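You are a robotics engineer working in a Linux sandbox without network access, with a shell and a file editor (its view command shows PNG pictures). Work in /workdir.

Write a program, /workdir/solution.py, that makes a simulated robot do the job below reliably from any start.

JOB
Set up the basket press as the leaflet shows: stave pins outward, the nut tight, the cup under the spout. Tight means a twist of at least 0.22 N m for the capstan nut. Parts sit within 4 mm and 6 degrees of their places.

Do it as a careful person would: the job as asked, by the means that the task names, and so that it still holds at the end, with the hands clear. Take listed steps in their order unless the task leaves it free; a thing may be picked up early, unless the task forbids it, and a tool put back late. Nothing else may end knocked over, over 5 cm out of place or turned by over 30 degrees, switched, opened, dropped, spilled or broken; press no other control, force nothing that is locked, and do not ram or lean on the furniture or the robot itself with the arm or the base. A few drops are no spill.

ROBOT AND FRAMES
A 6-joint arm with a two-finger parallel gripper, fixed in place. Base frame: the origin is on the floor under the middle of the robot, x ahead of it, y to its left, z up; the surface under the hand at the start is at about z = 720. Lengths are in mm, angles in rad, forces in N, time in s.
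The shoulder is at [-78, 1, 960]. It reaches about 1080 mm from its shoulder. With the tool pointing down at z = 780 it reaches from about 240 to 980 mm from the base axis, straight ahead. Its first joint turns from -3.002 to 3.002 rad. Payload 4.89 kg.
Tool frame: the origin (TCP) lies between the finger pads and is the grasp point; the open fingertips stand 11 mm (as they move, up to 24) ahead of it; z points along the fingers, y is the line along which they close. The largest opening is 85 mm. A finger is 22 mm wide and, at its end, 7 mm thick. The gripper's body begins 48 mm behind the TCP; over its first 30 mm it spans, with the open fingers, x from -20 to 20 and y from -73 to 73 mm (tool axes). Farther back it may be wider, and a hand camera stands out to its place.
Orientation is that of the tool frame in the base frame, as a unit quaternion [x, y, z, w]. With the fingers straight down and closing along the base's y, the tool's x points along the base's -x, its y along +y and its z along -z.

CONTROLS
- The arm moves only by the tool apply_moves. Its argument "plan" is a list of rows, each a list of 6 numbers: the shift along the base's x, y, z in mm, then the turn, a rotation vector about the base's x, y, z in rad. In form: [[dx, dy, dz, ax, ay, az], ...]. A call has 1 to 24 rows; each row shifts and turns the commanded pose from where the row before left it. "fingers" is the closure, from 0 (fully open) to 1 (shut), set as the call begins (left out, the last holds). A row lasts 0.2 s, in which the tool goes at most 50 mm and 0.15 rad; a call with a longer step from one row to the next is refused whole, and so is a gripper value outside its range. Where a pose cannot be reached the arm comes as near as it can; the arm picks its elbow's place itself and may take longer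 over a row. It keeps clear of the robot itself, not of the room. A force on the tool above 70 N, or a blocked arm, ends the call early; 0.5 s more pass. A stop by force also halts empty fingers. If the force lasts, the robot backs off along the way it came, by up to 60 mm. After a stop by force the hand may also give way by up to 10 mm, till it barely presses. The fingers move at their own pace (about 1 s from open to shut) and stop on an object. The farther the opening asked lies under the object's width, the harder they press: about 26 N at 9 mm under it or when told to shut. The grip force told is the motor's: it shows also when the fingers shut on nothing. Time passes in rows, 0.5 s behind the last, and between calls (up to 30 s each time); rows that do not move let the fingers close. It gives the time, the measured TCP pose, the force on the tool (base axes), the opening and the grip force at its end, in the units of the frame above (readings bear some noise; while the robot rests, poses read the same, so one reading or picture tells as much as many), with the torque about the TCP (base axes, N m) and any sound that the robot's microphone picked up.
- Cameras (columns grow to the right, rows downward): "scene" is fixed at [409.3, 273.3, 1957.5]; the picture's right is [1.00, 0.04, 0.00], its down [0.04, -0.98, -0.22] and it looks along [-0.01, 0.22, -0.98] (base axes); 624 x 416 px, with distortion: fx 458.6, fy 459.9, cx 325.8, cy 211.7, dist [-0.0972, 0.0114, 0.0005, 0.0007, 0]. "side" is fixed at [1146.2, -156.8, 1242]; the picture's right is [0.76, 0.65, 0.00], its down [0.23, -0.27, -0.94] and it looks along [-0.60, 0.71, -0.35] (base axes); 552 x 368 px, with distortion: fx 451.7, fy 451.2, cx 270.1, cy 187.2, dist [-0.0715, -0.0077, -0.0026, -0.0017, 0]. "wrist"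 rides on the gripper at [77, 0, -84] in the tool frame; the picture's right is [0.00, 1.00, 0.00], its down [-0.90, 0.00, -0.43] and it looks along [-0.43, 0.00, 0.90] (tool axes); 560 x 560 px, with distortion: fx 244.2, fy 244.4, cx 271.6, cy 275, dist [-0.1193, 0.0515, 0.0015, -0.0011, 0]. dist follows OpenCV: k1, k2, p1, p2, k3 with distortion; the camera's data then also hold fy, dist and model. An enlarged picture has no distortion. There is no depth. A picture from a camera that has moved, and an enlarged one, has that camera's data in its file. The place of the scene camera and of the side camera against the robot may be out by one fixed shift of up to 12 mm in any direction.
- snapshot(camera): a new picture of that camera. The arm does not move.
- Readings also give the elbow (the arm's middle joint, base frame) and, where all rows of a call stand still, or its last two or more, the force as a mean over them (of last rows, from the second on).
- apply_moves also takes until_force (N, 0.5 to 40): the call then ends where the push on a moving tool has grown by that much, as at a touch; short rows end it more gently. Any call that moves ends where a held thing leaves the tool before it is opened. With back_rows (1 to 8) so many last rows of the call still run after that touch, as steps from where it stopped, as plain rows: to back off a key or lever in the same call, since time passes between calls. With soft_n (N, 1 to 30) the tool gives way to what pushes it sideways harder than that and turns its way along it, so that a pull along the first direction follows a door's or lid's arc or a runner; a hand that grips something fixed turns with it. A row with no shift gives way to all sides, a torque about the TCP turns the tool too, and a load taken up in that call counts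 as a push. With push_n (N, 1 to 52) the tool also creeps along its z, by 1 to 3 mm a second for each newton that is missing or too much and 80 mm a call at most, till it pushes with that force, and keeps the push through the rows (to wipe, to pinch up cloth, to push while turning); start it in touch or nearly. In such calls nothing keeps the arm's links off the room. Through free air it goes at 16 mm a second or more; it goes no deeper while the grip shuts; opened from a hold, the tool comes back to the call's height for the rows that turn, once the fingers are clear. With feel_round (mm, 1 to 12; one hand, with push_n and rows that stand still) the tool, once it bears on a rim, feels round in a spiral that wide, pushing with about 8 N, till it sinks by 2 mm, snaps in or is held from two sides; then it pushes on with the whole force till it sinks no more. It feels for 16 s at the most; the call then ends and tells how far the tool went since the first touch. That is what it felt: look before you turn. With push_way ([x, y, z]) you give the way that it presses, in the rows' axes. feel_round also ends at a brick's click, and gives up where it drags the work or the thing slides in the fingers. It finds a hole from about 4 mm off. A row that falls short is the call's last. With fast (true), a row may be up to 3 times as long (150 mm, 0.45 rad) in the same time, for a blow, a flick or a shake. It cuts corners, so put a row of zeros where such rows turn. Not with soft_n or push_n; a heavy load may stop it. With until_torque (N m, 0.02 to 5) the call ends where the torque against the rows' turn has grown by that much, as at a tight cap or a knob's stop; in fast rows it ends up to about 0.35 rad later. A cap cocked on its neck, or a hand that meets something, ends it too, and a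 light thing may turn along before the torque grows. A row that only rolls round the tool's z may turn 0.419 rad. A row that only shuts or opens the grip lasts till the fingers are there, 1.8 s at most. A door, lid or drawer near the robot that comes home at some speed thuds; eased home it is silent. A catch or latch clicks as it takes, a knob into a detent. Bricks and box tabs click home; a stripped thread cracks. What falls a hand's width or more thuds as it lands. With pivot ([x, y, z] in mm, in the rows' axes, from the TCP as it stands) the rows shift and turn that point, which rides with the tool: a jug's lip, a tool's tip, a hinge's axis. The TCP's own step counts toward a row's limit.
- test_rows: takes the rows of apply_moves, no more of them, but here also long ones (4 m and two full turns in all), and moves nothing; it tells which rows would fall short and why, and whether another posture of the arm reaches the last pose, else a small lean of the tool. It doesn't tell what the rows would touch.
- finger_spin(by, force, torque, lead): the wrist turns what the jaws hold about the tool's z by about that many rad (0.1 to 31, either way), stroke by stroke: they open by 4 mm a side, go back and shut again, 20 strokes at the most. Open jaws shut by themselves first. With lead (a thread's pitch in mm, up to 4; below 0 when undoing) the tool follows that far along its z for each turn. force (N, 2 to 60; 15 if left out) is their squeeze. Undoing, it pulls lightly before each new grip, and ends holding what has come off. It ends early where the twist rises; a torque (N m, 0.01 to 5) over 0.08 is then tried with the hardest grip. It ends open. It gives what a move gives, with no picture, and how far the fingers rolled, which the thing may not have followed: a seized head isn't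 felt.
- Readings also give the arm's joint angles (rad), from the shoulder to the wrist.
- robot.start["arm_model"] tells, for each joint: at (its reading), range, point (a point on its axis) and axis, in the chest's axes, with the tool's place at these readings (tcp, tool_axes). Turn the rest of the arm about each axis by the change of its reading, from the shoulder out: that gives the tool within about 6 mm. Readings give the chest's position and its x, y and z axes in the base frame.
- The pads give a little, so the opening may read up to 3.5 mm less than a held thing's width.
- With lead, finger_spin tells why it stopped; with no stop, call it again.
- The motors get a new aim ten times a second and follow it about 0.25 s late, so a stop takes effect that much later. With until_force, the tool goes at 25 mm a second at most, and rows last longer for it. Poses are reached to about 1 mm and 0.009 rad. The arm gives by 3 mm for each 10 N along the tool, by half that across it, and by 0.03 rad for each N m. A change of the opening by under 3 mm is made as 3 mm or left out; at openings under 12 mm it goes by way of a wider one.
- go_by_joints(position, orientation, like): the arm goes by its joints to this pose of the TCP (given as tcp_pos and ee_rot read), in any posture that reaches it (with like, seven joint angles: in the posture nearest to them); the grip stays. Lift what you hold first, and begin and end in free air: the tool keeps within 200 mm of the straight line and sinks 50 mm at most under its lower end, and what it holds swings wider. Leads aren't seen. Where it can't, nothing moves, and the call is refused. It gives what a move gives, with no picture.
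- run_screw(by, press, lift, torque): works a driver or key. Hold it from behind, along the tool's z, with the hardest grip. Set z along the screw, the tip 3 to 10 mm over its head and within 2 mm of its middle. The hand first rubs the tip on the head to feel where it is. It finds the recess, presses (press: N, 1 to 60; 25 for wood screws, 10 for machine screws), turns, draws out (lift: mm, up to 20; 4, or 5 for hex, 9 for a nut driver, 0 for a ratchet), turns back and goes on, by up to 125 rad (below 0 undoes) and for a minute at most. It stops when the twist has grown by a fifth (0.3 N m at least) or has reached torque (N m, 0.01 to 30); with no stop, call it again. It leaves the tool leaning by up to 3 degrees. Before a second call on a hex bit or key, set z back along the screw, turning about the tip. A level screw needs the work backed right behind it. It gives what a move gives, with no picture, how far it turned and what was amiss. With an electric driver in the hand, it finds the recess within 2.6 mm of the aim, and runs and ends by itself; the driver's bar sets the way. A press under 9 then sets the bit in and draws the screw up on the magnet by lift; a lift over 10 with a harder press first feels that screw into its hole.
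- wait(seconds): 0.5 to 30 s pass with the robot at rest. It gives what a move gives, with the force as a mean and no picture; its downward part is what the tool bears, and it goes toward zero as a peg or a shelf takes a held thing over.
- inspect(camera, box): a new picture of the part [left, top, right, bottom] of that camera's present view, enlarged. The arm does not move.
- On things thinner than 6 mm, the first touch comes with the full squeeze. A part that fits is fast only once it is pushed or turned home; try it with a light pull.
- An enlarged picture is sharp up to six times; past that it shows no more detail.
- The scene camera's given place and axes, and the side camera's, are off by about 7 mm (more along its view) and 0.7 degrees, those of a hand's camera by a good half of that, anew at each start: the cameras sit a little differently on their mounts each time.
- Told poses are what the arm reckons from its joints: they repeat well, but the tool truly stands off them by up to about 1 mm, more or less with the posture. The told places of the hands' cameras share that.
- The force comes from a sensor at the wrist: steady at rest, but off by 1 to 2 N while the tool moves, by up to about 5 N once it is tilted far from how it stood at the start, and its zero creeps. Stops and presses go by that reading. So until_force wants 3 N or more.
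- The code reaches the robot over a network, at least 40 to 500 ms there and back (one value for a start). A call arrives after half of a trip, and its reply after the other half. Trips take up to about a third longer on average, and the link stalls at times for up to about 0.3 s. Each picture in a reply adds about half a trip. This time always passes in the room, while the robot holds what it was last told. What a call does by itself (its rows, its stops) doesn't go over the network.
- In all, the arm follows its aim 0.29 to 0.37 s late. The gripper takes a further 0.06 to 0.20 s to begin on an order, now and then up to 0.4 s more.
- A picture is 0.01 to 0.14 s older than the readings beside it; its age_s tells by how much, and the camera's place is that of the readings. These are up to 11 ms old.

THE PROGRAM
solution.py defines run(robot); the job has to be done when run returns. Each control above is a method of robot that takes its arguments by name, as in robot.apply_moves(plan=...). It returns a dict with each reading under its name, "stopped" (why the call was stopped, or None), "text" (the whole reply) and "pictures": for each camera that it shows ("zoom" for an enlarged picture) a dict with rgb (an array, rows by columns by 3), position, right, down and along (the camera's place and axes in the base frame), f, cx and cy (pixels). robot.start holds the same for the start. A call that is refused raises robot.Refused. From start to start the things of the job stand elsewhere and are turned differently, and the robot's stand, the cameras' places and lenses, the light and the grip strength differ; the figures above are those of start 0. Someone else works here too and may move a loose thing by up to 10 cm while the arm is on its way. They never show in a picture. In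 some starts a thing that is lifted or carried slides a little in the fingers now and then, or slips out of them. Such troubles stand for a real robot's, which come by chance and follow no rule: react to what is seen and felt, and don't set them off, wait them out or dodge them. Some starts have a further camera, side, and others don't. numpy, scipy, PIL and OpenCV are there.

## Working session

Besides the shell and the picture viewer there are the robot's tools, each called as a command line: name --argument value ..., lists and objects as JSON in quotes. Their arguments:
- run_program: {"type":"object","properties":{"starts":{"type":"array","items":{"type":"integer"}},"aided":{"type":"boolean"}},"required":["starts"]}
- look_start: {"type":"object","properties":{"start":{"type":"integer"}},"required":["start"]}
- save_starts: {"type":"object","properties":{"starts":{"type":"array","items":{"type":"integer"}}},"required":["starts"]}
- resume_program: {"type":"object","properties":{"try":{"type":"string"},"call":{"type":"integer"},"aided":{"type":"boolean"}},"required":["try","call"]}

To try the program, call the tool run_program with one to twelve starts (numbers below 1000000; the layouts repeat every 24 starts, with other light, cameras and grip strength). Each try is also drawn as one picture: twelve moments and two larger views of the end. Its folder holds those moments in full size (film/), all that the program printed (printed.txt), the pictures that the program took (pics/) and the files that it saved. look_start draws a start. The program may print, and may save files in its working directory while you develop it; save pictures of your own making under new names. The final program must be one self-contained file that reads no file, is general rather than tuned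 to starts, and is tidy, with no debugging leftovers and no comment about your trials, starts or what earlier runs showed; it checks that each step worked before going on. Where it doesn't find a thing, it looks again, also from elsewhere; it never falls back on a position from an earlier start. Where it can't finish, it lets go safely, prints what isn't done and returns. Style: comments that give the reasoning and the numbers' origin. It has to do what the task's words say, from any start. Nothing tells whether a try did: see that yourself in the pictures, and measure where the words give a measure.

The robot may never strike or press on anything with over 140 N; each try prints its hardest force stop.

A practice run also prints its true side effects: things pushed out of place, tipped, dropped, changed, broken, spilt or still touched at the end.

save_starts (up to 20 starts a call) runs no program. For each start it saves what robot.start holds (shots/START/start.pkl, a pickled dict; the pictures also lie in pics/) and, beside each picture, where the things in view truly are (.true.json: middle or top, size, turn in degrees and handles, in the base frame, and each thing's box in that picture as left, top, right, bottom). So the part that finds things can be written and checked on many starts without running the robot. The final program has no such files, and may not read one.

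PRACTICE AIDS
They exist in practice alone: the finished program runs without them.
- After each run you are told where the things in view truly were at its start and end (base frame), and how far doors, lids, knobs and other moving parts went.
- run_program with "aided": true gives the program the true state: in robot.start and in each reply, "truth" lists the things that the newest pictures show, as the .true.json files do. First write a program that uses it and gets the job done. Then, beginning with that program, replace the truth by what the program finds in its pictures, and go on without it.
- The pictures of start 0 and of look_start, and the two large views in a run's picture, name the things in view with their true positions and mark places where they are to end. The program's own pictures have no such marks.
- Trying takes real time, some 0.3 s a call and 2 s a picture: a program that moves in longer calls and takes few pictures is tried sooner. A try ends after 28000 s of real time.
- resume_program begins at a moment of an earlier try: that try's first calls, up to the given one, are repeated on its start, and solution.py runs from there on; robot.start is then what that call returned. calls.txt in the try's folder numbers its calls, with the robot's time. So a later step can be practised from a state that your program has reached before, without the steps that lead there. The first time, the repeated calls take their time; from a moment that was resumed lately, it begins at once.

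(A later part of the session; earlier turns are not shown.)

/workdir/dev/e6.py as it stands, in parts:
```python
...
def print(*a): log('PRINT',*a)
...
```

View /tmp/a.png

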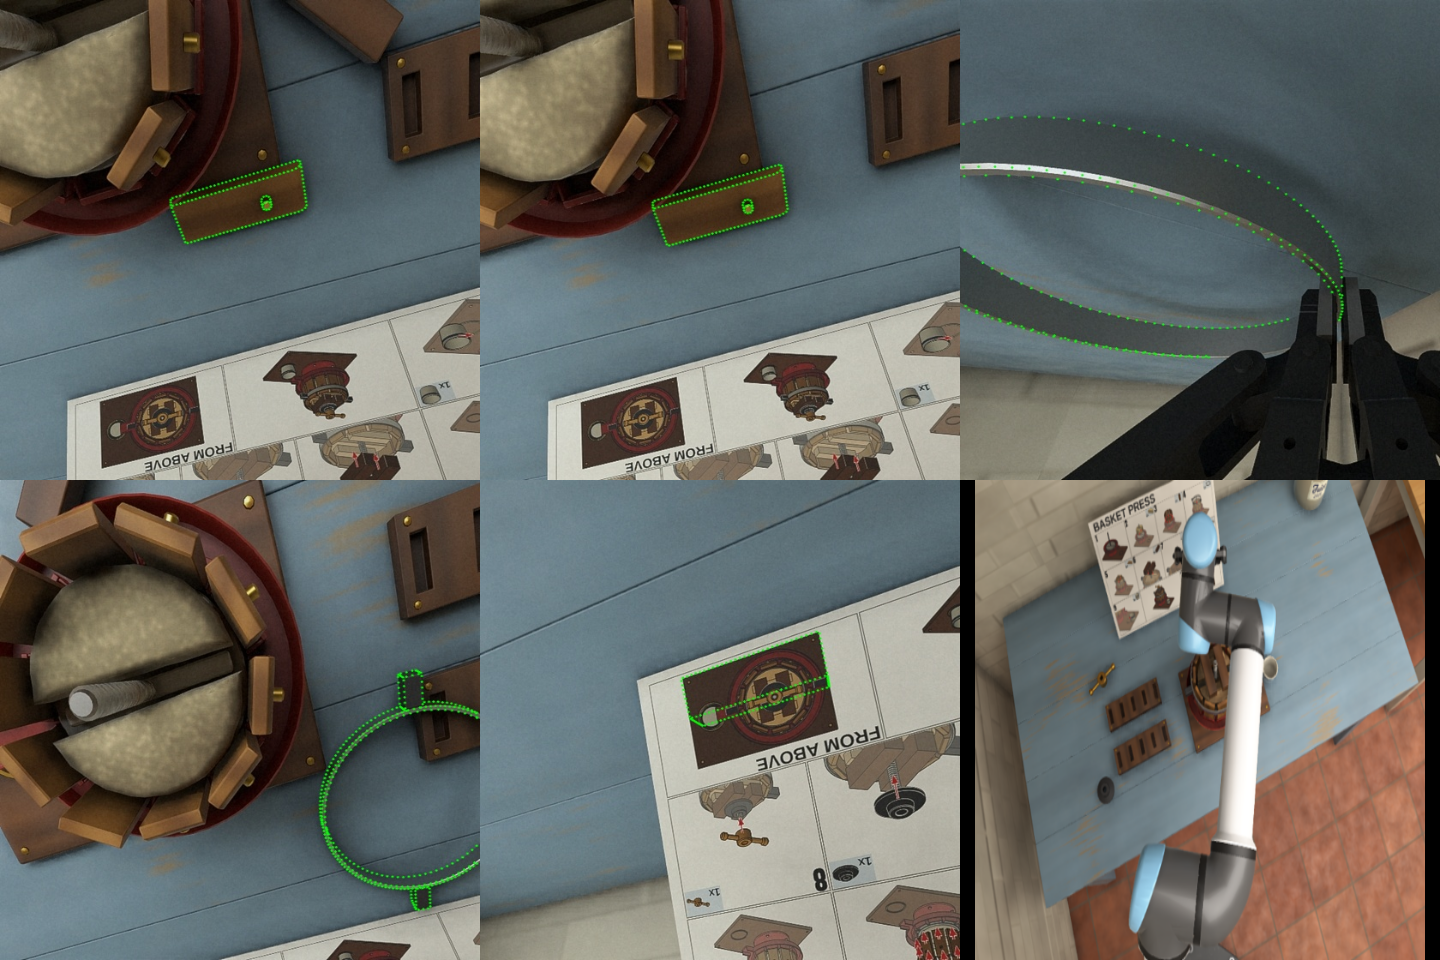

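```bash
cd /workdir/runs; sed -n 347,361p 020_start16/log.txt | cut -c1-150; python3 -c "
import cv2,glob,numpy as np
f=[glob.glob('020_start16/v%03d*'%i)[0] for i in (91,93,95,96,97,98)]
print(f)
ims=[cv2.resize(cv2.imread(x),(480,480)) for x in f]
cv2.imwrite('/tmp/a.png',np.vstack([np.hstack(ims[:3]),np.hstack(ims[3:])]))"; sed -n '/^def likeness/,/^def fit/p;/^def pin_evidence/,/^def /p' ../dev/src/45_find.py | head -70
```

```text
[1908] STEP block call 811 t 1720.0
[1911] PICK block [-189.19 -144.23   15.1 ] tilt 0 lean 8 pad [-28.   0.  18.] w 25.8 41.8 call 811
[1915]    fit block moved [0.58 0.12 0.   0.   0.   0.02] score 0.80 v094
[1921]      rows t=1735 3 0 {} -> [-210.97 -165.1    32.3 ] F [ 0.79 -1.03  0.14] T [0.12, 0.13, 0.01] gap 25.9 stops so far: 1, the hardest at 99 N
[1924]   INSERT [ 22.   0. 168.] 90 call 819
[1934]    load SLID [-2.35 -0.98 -3.63  0.23  3.94 -0.31] v095
[1940]    load SLID [ 1.94  0.41  3.93  0.18 -3.99  0.32] v096
[1942]    press [0.04 0.17 0.02]
[1945]    lower 6.4 F [ 0.6 -1.1 -0.6]
[1947]      rows t=1755 6 None {'until_force': 4} -> [ 20.76 -30.19 200.2 ] F [ 1.3 -0.8  0.3] T [0.07, 0.18, 0.02] gap 25.9 stops so far: 1, the hard
[1947]    lower 0.0 F [ 1.3 -0.8  0.3]
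[1952]    fit block moved [ 0.32  1.01 -0.   -0.   -0.    0.  ] score 0.39 v097
[1952] PRINT Trying again: the block isn't seen in its place.
[1952] REVIEW [ 22.    0.  183.1] call 834
[1979]    seek block [ 94.87 -79.47  21.61] tilt 60 score 0.03 v098
['020_start16/v091_held.jpg', '020_start16/v093_block.jpg', '020_start16/v095_held.jpg', '020_start16/v096_held.jpg', '020_start16/v097_block.jpg', '020_start16/v098_seek.jpg']
def likeness(kind, frame, views, others=()):
    """From 0 to 1: a thing truly there scores 0.5 or more, by its edges and its colour."""
    edges, count = edge_support(SHAPES[kind], frame, views, others)
    if count < 12:
        return 0.0
    return edges * min(1.0, 0.3 + tint_support(kind, SHAPES[kind], frame, views, others))


def pin_evidence(frame, views, others):
def pin_evidence(frame, views, others):
    """Above 0 where a stave's pin shows, below 0 where it should and doesn't, 0 where it is hidden."""
    """Above 0 where a stave's pin shows, below 0 where it should and doesn't, 0 where it is hidden."""
    screen = [*others, (STAVE_BODY, frame)]
    screen = [*others, (STAVE_BODY, frame)]
    edges, count = edge_support(PIN, frame, views, screen)
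    edges, count = edge_support(PIN, frame, views, screen)
    return (edges + tint_support("pin", PIN, frame, views, screen) - 0.25) * count / (count + 30)  # wood scores under 0.25
    return (edges + tint_support("pin", PIN, frame, views, screen) - 0.25) * count / (count + 30)  # wood scores under 0.25




def on_lugs(frame, views, others, span):
def on_lugs(frame, views, others, span):
    """A hoop's pose, turned by what its lugs alone tell; the ring's many edges say nothing of that."""
    return sweep(LUGS, frame, views, 0, 1.5, np.arange(-span, span + 1, 1.0) * DEG, others, frame)


def fit(kind, frame, views, others=(), span=4.0, turns=(0.0,)):
```

View /tmp/a.png

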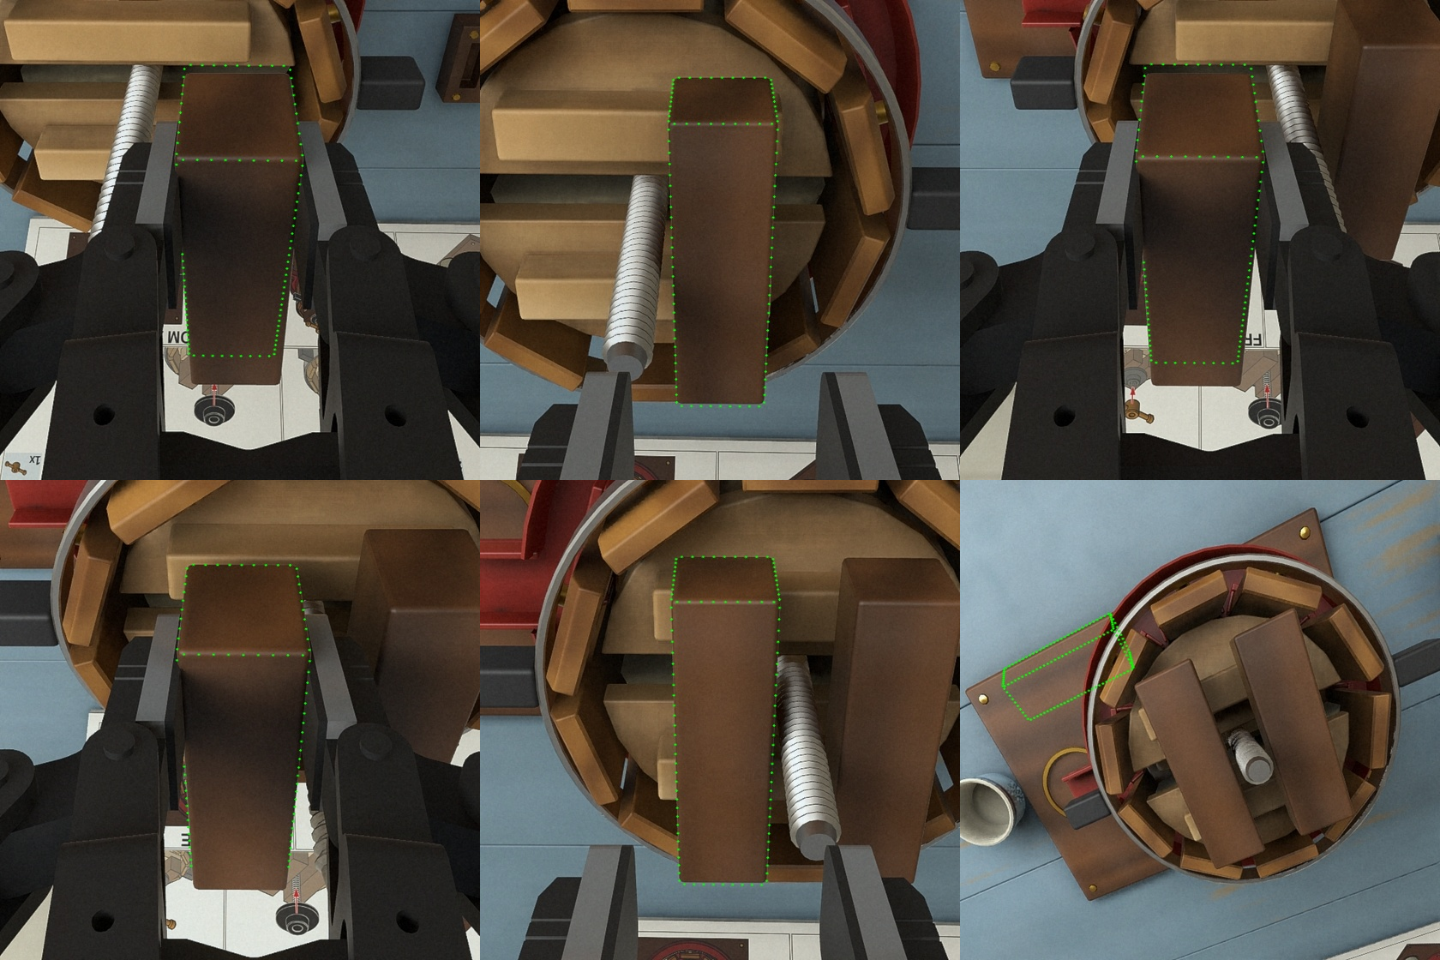

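```bash
cd /workdir; ls dev dev/src; wc -l dev/src/*.py; ls runs | tail -30
```

```text
dev:
build.py
core.py
dd.py
drops
e1.py
e10.py
e11.py
e12.py
e2.py
e3.py
e4.py
e5.py
e6.py
e7.py
e8.py
e9.py
gt.pkl
hd.py
hooks.py
lib0.py
lint.py
m1.pkl
m1.py
m2.py
m3.pkl
m3.py
m4.py
m5.py
m6.py
m7.py
m8.py
src
src_011
sumlog.sh
sv.py
t1.py
t10.py
t11.py
t12.py
t13.py
t14.py
t15.py
t16.py
t17.py
t18.py
t19.py
t2.py
t20.py
t21.py
t22.py
t23.py
t24.py
t25.py
t3.py
t4.py
t5.py
t6.py
t7.py
t8.py
t9.py
vis0.py

dev/src:
00_head.py
10_geom.py
20_models.py
30_arm.py
40_vision.py
45_find.py
47_hunt.py
50_plan.py
60_job.py
    35 dev/src/00_head.py
   165 dev/src/10_geom.py
   130 dev/src/20_models.py
   147 dev/src/30_arm.py
   287 dev/src/40_vision.py
   197 dev/src/45_find.py
   165 dev/src/47_hunt.py
   464 dev/src/50_plan.py
   559 dev/src/60_job.py
  2149 total
016_start1
016_start3
016_start6
016_start7
016_start8
017_start0
018_start0
019_start1
019_start2
019_start3
019_start4
019_start5
019_start7
020_start1
020_start10
020_start11
020_start12
020_start13
020_start14
020_start15
020_start16
020_start3
020_start6
020_start8
020_start9
021_start15
022_start12
023_start12
024_start1
024_start15
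```

```bash
cd /workdir/dev; cat src/00_head.py src/10_geom.py src/20_models.py
```

```text
"""Set up the basket press as the leaflet shows.

Order of work: pulp bags, staves, hoop, half plates, blocks, pressure disc, capstan nut, cup.

Every part is a known rigid shape, so it is found by laying the edges of its model on the wrist
camera's pictures. The press doubles as the target that calibrates that camera. Each part is
looked at before it is taken, in the hand, and once it is in place; a step that failed is redone.

Lengths are in mm, angles in rad, forces in N. A pose is a 4 x 4 matrix. The press frame has its
origin on the table under the spindle, x towards the spout and z up.
"""
import functools
import itertools

import cv2
import numpy as np
from scipy import sparse
from scipy.sparse.csgraph import dijkstra
from scipy.spatial import ConvexHull, KDTree
from scipy.spatial.transform import Rotation

TABLE = 720.0  # height of the table top, from the task
X, Y, Z = np.eye(3)
UP = Z
DEG = np.pi / 180


class Trouble(Exception):
    """A step went wrong; it can be redone after another look."""


class GiveUp(Exception):
    """The job can't be finished."""


# ---------------------------------------------------------------------------------- geometry

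def turn(vector):
    return Rotation.from_rotvec(vector).as_matrix()


def turn_between(start, end):
    """Rotation vector, in the outer frame, that takes one pose's axes to another's."""
    return Rotation.from_matrix(end[:3, :3] @ start[:3, :3].T).as_rotvec()


def pose(place=(0, 0, 0), axes=np.eye(3)):
    result = np.zeros(np.broadcast_shapes(np.shape(place)[:-1], np.shape(axes)[:-2]) + (4, 4))
    result[..., :3, :3], result[..., :3, 3], result[..., 3, 3] = axes, place, 1
    return result


def level(x=0.0, y=0.0, z=0.0, yaw=0.0):
    return pose((x, y, z), turn(UP * yaw))


def shifted(frame, by):
    return pose(frame[..., :3, 3] + by, frame[..., :3, :3])


def inverse(frame):
    return pose(-frame[:3, :3].T @ frame[:3, 3], frame[:3, :3].T)


def carry(frame, points):
    """Points given in a frame, or in each of a list of frames, expressed outside it."""
    place = frame[:3, 3] if frame.ndim == 2 else frame[:, None, :3, 3]
    return np.asarray(points, float) @ frame[..., :3, :3].swapaxes(-1, -2) + place


def yaw_of(frame):
    return np.arctan2(frame[1, 0], frame[0, 0])


def tilt_of(frame):
    """Angle between a part's z and straight up."""
    return np.arccos(np.clip(frame[..., 2, 2], -1, 1))


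def lean_of(tcp):
    """Angle between the fingers and straight down."""
    return np.pi - tilt_of(tcp)


def wrap(angle, period=2 * np.pi):
    return (angle + period / 2) % period - period / 2


def length(vectors):
    return np.linalg.norm(vectors, axis=-1)


def unit(vectors):
    return vectors / (length(vectors)[..., None] + 1e-12)


def facing_down(way):
    """The least turn that points a way straight down."""
    return Rotation.align_vectors([-UP], [way])[0].as_matrix()


def thinned(points, spacing):
    """One of the points for each cube of that size."""
    return points[np.unique(np.floor(points / spacing), axis=0, return_index=True)[1]]


def lathe(profile, sides=32, frame=None, tube=False):
    """A solid turned about z from (radius, z) pairs; a tube's profile closes on itself."""
    angles = np.arange(sides) * 2 * np.pi / sides
    rings = np.array([np.c_[r * np.cos(angles), r * np.sin(angles), np.full(sides, z)] for r, z in profile])
    return (rings if frame is None else carry(frame, rings)), tube


def box(x0, x1, y0, y1, z0, z1, frame=None):
    rings = np.array([[(x0, y0, z), (x1, y0, z), (x1, y1, z), (x0, y1, z)] for z in (z0, z1)], float)
    return (rings if frame is None else carry(frame, rings)), False


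def half_round(profile, chord):
    """A turned solid, cut off flat at y = chord."""
    rings = []
    for r, z in profile:
        angles = np.linspace(np.arcsin(chord / r), np.pi - np.arcsin(chord / r), 13)
        rings.append(np.c_[r * np.cos(angles), r * np.sin(angles), np.full(13, z)])
    return np.array(rings), False


class Shape:
    """Surface made of solids (stacks of rings): triangles, points on its edges and on its faces."""

    def __init__(self, solids, spacing=3.0, middle=None):
        self.solids, triangles, edges = solids, [], []
        for rings, tube in solids:
            count, sides, _ = rings.shape
            corners = rings.reshape(-1, 3)
            faces = [[k * sides + i, k * sides + (i + 1) % sides,
                      (k + 1) % count * sides + (i + 1) % sides, (k + 1) % count * sides + i]
                     for k in range(count if tube else count - 1) for i in range(sides)]
            if not tube:
                faces += [list(range(sides))[::-1], list(range((count - 1) * sides, count * sides))]
            normals = {}
            for face in faces:
                outline = corners[face]
                normal = unit(np.cross(outline, np.roll(outline, -1, 0)).sum(0))
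                triangles += [outline[[0, i, i + 1]] for i in range(1, len(face) - 1)]
                for ends in zip(face, face[1:] + face[:1]):
                    normals.setdefault(tuple(sorted(ends)), []).append(normal)
            edges += [(corners[a], corners[b], *pair) for (a, b), pair in normals.items()]
        self.triangles = np.array(triangles)
        corners = self.triangles.reshape(-1, 3)
        self.middle = (corners.min(0) + corners.max(0)) / 2 if middle is None else np.array(middle, float)
        self.radius = length(corners - self.middle).max()
        self.hull = corners[ConvexHull(corners).vertices]
        self._sample_edges(np.array(edges), spacing)
        self._sample_faces()

    def fine(self):
        """The same shape with its edge points closer together, for close-ups."""
        return Shape(self.solids, 1.0, self.middle)

    def _sample_edges(self, edges, spacing):
        spans = edges[:, 1] - edges[:, 0]
        counts = np.maximum(1, np.round(length(spans) / spacing)).astype(int)
        which = np.repeat(np.arange(len(edges)), counts)
        along = np.concatenate([(np.arange(n) + 0.5) / n for n in counts])
        self.edge = edges[which, 0] + spans[which] * along[:, None]
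        self.tangent = unit(spans[which])
        self.beside = edges[which, 2:]  # normals of the two faces that meet there
        self.crease = (self.beside[:, 0] * self.beside[:, 1]).sum(1) < 0.8  # bent by over 37 degrees

    def _sample_faces(self):
        a, b, c = self.triangles.transpose(1, 0, 2)
        normals = np.cross(b - a, c - a)
        area = np.cumsum(length(normals) / 2)
        which = np.searchsorted(area, np.arange(8.0, area[-1], 16.0))  # a point for each 4 x 4 mm
        # Steps by the plastic number's inverse powers spread points evenly over a square.
        mix = np.outer(np.arange(len(which)), [0.7549, 0.5698]) % 1
        mix = np.where(mix.sum(1, keepdims=True) > 1, 1 - mix, mix)
        self.face = a[which] + mix[:, :1] * (b - a)[which] + mix[:, 1:] * (c - a)[which]
        self.normal = unit(normals[which])
        self.cloud = np.r_[self.face, self.edge[self.crease]]
        self.arms = np.sqrt(self.face.var(0).sum() - self.face.var(0))  # how far out its points lie from each axis


def hidden(points, eye, triangles):
    """Which points a triangle hides from the eye (the Moeller-Trumbore test, all against all)."""
    if not len(triangles) or not len(points):
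        return np.zeros(len(points), bool)
    rays = (points - eye).astype(np.float32)
    first, second = triangles[:, 1] - triangles[:, 0], triangles[:, 2] - triangles[:, 0]
    offset = eye - triangles[:, 0]
    facing = (np.cross(first, second) * offset).sum(1) > 0
    first, second, offset = (v[facing].astype(np.float32) for v in (first, second, offset))
    across = np.cross(offset, first)
    scale = rays @ np.cross(second, first).T
    u, v = rays @ np.cross(second, offset).T, rays @ across.T
    return ((u >= 0) & (v >= 0) & (u + v <= scale) & ((second * across).sum(1) < 0.999 * scale)).any(1)


# ------------------------------------------------------------------------------------ shapes
# All sizes were measured by fitting these models to enlarged pictures of the real things.
# Heights count from the table, or from a part's underside.

BOARD_TOP = 12.0
TRAY_FLOOR = 72.0  # the staves stand on it
STEEL_FLOOR = 90.0  # the bags lie on it; the pockets' walls end at the same height
SPINDLE_TOP = 235.0
RING_X = 132.7  # middle of the brass ring that marks the cup's place
POCKETS = (18 + 36 * np.arange(10)) * DEG
POCKET_RADIUS = 67.1  # midway between the steel floor's edge (61.6) and a pocket's back (72.8)

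ALONG_X = pose(axes=turn([0, np.pi / 2, 0]))
ALONG_Y = pose(axes=turn([-np.pi / 2, 0, 0]))

PRESS = Shape([
    box(-105, 179.5, -99.7, 99.7, 0, BOARD_TOP),
    lathe([(27.6, BOARD_TOP), (30.5, BOARD_TOP), (30.5, 13.1), (27.6, 13.1)], 32, level(RING_X), tube=True),
    lathe([(30, 60), (92.5, 69), (97.2, 88.6), (96.2, 88.6), (91.2, 72.4), (30, 72.4)], 48, tube=True),
    lathe([(61.5, 73), (61.5, 89.6), (60.7, 90.4)], 48),
    box(-53, 53, -5.3, 5.3, 89, 98),
    lathe([(6, 98), (6, SPINDLE_TOP - 5.2), (4.1, SPINDLE_TOP)], 16),
    box(92, 120.2, -15.5, 15.5, 69, 73),
    box(94, 120.2, 13.5, 15.5, 73, 84.3),
    box(94, 120.2, -15.5, -13.5, 73, 84.3),
    *[box(72.8, 76.4, -19.3, 19.3, 72.4, 90.3, level(yaw=a)) for a in POCKETS]], 5.0, (0, 0, STEEL_FLOOR))

STAVE = [(np.array([[(-16.8, -5, z), (16.8, -5, z), (16.8, y, z), (-16.8, y, z)]
                    for y, z in ((5, 0), (5, 92.7), (2, 98))], float), False),  # tapered at the top
         lathe([(3.5, 5), (3.5, 12)], 10, level(z=68.7) @ ALONG_Y)]
HOOP = [lathe([(78.3, 0), (78.3, 17.5), (75.8, 17.5), (75.8, 0)], 48, tube=True),
        box(78.3, 101.5, -6.2, 6.2, 0, 18.2), box(-101.5, -78.3, -6.2, 6.2, 0, 18.2)]
NUT_ARM = [(4.9, 16), (4.9, 42), (7.9, 45), (7.9, 53), (5.4, 56)]

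SHAPES = {
    # Bag and half plate have their origin on the spindle's axis, as they lie in the press.
    "bag": Shape([half_round([(54, 0), (57.5, 7), (57.5, 39), (56.5, 46.8)], 9.3)]),
    # The pin is on the stave's +y side.
    "stave": Shape(STAVE, middle=(0, 0, 49)),
    "hoop": Shape(HOOP, 4.0),
    "plate": Shape([half_round([(58.4, 0), (58.4, 12.1)], 8.3), box(-39.7, 39.7, 20.4, 35.9, 12.1, 28.1)]),
    "block": Shape([box(-44.9, 44.9, -12.9, 12.9, 0, 30.2)]),
    "disc": Shape([lathe([(30, 0), (30, 7), (15.5, 9), (15.5, 18.5), (14, 20), (6.9, 20), (6.9, 0)], tube=True)]),
    "nut": Shape([lathe([(16, 0), (16, 25), (14, 27), (6.3, 27), (6.3, 0)], tube=True),
                  *[lathe(NUT_ARM, 16, level(z=17, yaw=a) @ ALONG_X) for a in (0, np.pi)]], 2.5),
    "cup": Shape([lathe([(24, 0), (27.7, 41.8), (24.5, 41.8), (21, 4), (1, 4), (1, 0)], tube=True)]),
    # These two are only kept clear of. The leaflet leans back by 27 degrees.
    "rack": Shape([box(-98, 98, -30.7, 30.7, 0, 18.5)], 5.0),
    "leaflet": Shape([box(-212, 212, 0, 1, 0, 300, pose(axes=turn([-27 * DEG, 0, 0])))], 8.0),
}
PIN, STAVE_BODY, LUGS = Shape(STAVE[1:], 1.5), Shape(STAVE[:1]), Shape(HOOP[1:], 2.0)
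COUNTS = {"leaflet": 1, "rack": 2, "hoop": 1, "plate": 2, "bag": 2, "block": 2, "disc": 1, "cup": 1, "nut": 1, "stave": 10}

ROUND = [turn(UP * a)[:, 0] for a in np.arange(0, 180, 15) * DEG]
# The ways, in a part's frame, that point down when it rests on the table other than upright.
RESTS = {"bag": [-Y], "stave": [-Y, X, -X, (0, 1, -0.102)], "hoop": [], "plate": [-Y, Z], "block": [Y, -Y],
         "disc": [Z], "nut": [Y, -Y, Z], "cup": [Z, *(side * way - 0.088 * Z for way in ROUND[::2] for side in (-1, 1))]}

# Colours as log(R / B) and log(R B / G G), less the table's own, which cancels the camera's cast:
# the middle of each kind's range in these two measures, then half the range's width.
# The hoop has no colour of its own: it mirrors what is round it.
TINTS = {"stave": (1.12, -0.07, 0.30, 0.15), "bag": (0.53, -0.06, 0.14, 0.08), "plate": (0.73, -0.06, 0.20, 0.09),
         "block": (0.69, 0.14, 0.28, 0.08), "rack": (0.79, 0.14, 0.25, 0.08),
         "disc": (0.24, 0.08, 0.14, 0.10), "cup": (0.36, 0.0, 0.15, 0.08), "nut": (1.15, -0.32, 0.55, 0.22),
         "leaflet": (0.36, 0.03, 0.15, 0.10), "pin": (1.1, -0.5, 0.7, 0.3), "table": (0.0, 0.0, 0.10, 0.08)}

# The bench that the press is screwed to, in the press frame: least and greatest x, then y.
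# Walls rise behind it and at its -x end, and the corner at the other end is kept for a jug.
BENCH = (-700.0, 700.0, -235.0, 480.0)
JUG_CORNER = (510.0, 330.0, 260.0)  # x and y beyond which, and z under which, the hand doesn't go


# -------------------------------------------------------------------------------------- hand

CAMERA = pose((77, 0, -84), np.array([[0, 1, 0], [-0.9028, 0, -0.4299], [-0.4299, 0, 0.9028]]).T)
FULL_GAP = 85.0


def tip_reach(gap):
    """How far the fingertips stand ahead of the TCP: they swing on links 57 mm long."""
    return 10.5 + 57.15 * (np.sqrt(1 - (gap / 114.3 - 0.086) ** 2) - 0.752)


class Hand:
    """The gripper at one opening, as convex pieces in the tool frame (measured from side views)."""

    def __init__(self, gap):
        half, tip = gap / 2, tip_reach(gap)
        elbow = np.array([63.5 + 8 * gap / FULL_GAP, -62 - 32 * gap / FULL_GAP])
        outlines = [  # half width in x, and outline in (y, z), of one finger's pieces
            (11, [(half, tip), (half + 7, tip), (half + 7, tip - 38), (half, tip - 38)]),
            (8.5, [(half + 7, tip - 6), (half + 13.5, tip - 6), (half + 13.5, tip - 38), (half + 7, tip - 38)]),
            (14, [(half + 8, tip - 37), (half + 29, tip - 41), (half + 33, tip - 47), elbow, elbow - (4, 11), (30, -92)]),
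            (19.5, [(half, tip - 39), (half + 14, tip - 39), (22, -85), (5, -80)])]
        pieces = [np.array([(x, side * y, z) for y, z in outline for x in (-width, width)])
                  for side in (-1, 1) for width, outline in outlines]
        pieces += [solid[0].reshape(-1, 3) for solid in (
            (np.array([[(x, s * y, z) for x in (-20, 20) for s in (-1, 1)] for y, z in ((22, -48), (42, -75), (42, -92))]),),
            lathe([(41, -92), (41, -180)], 8), lathe([(50, -180), (50, -290)], 8),
            box(-55, -30, -18, 18, -119, -79),  # connector
            box(-15, 15, -15, 15, -29, -2, CAMERA), box(35, 72, -6, 6, -128, -103))]  # camera and its bracket
        self.corners = np.concatenate(pieces)
        self.hull = self.corners[ConvexHull(self.corners).vertices]
        self.planes, triangles = [], []
        for piece in pieces:
            hull = ConvexHull(piece)
            self.planes.append(np.unique(hull.equations.round(4), axis=0))
            for face, plane in zip(piece[hull.simplices], hull.equations):
                outward = np.cross(face[1] - face[0], face[2] - face[0]) @ plane[:3] > 0
                triangles.append(face if outward else face[::-1])
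        self.triangles = np.array(triangles)

    def skin(self):
        """Points about 10 mm apart on the hand's surface."""
        mix = np.array([(a, b, 12 - a - b) for a in range(13) for b in range(13 - a)]) / 12
        return np.r_[self.corners, thinned((mix @ self.triangles).reshape(-1, 3), 12.0)]

    def distance(self, points):
        """Least distance of points (tool frame) from the hand, never too great; below 0 inside it."""
        if not len(points):
            return np.inf
        return min((points @ planes[:, :3].T + planes[:, 3]).max(1).min() for planes in self.planes)


@functools.lru_cache(maxsize=None)
def hand_at(gap):
    return Hand(gap)
```

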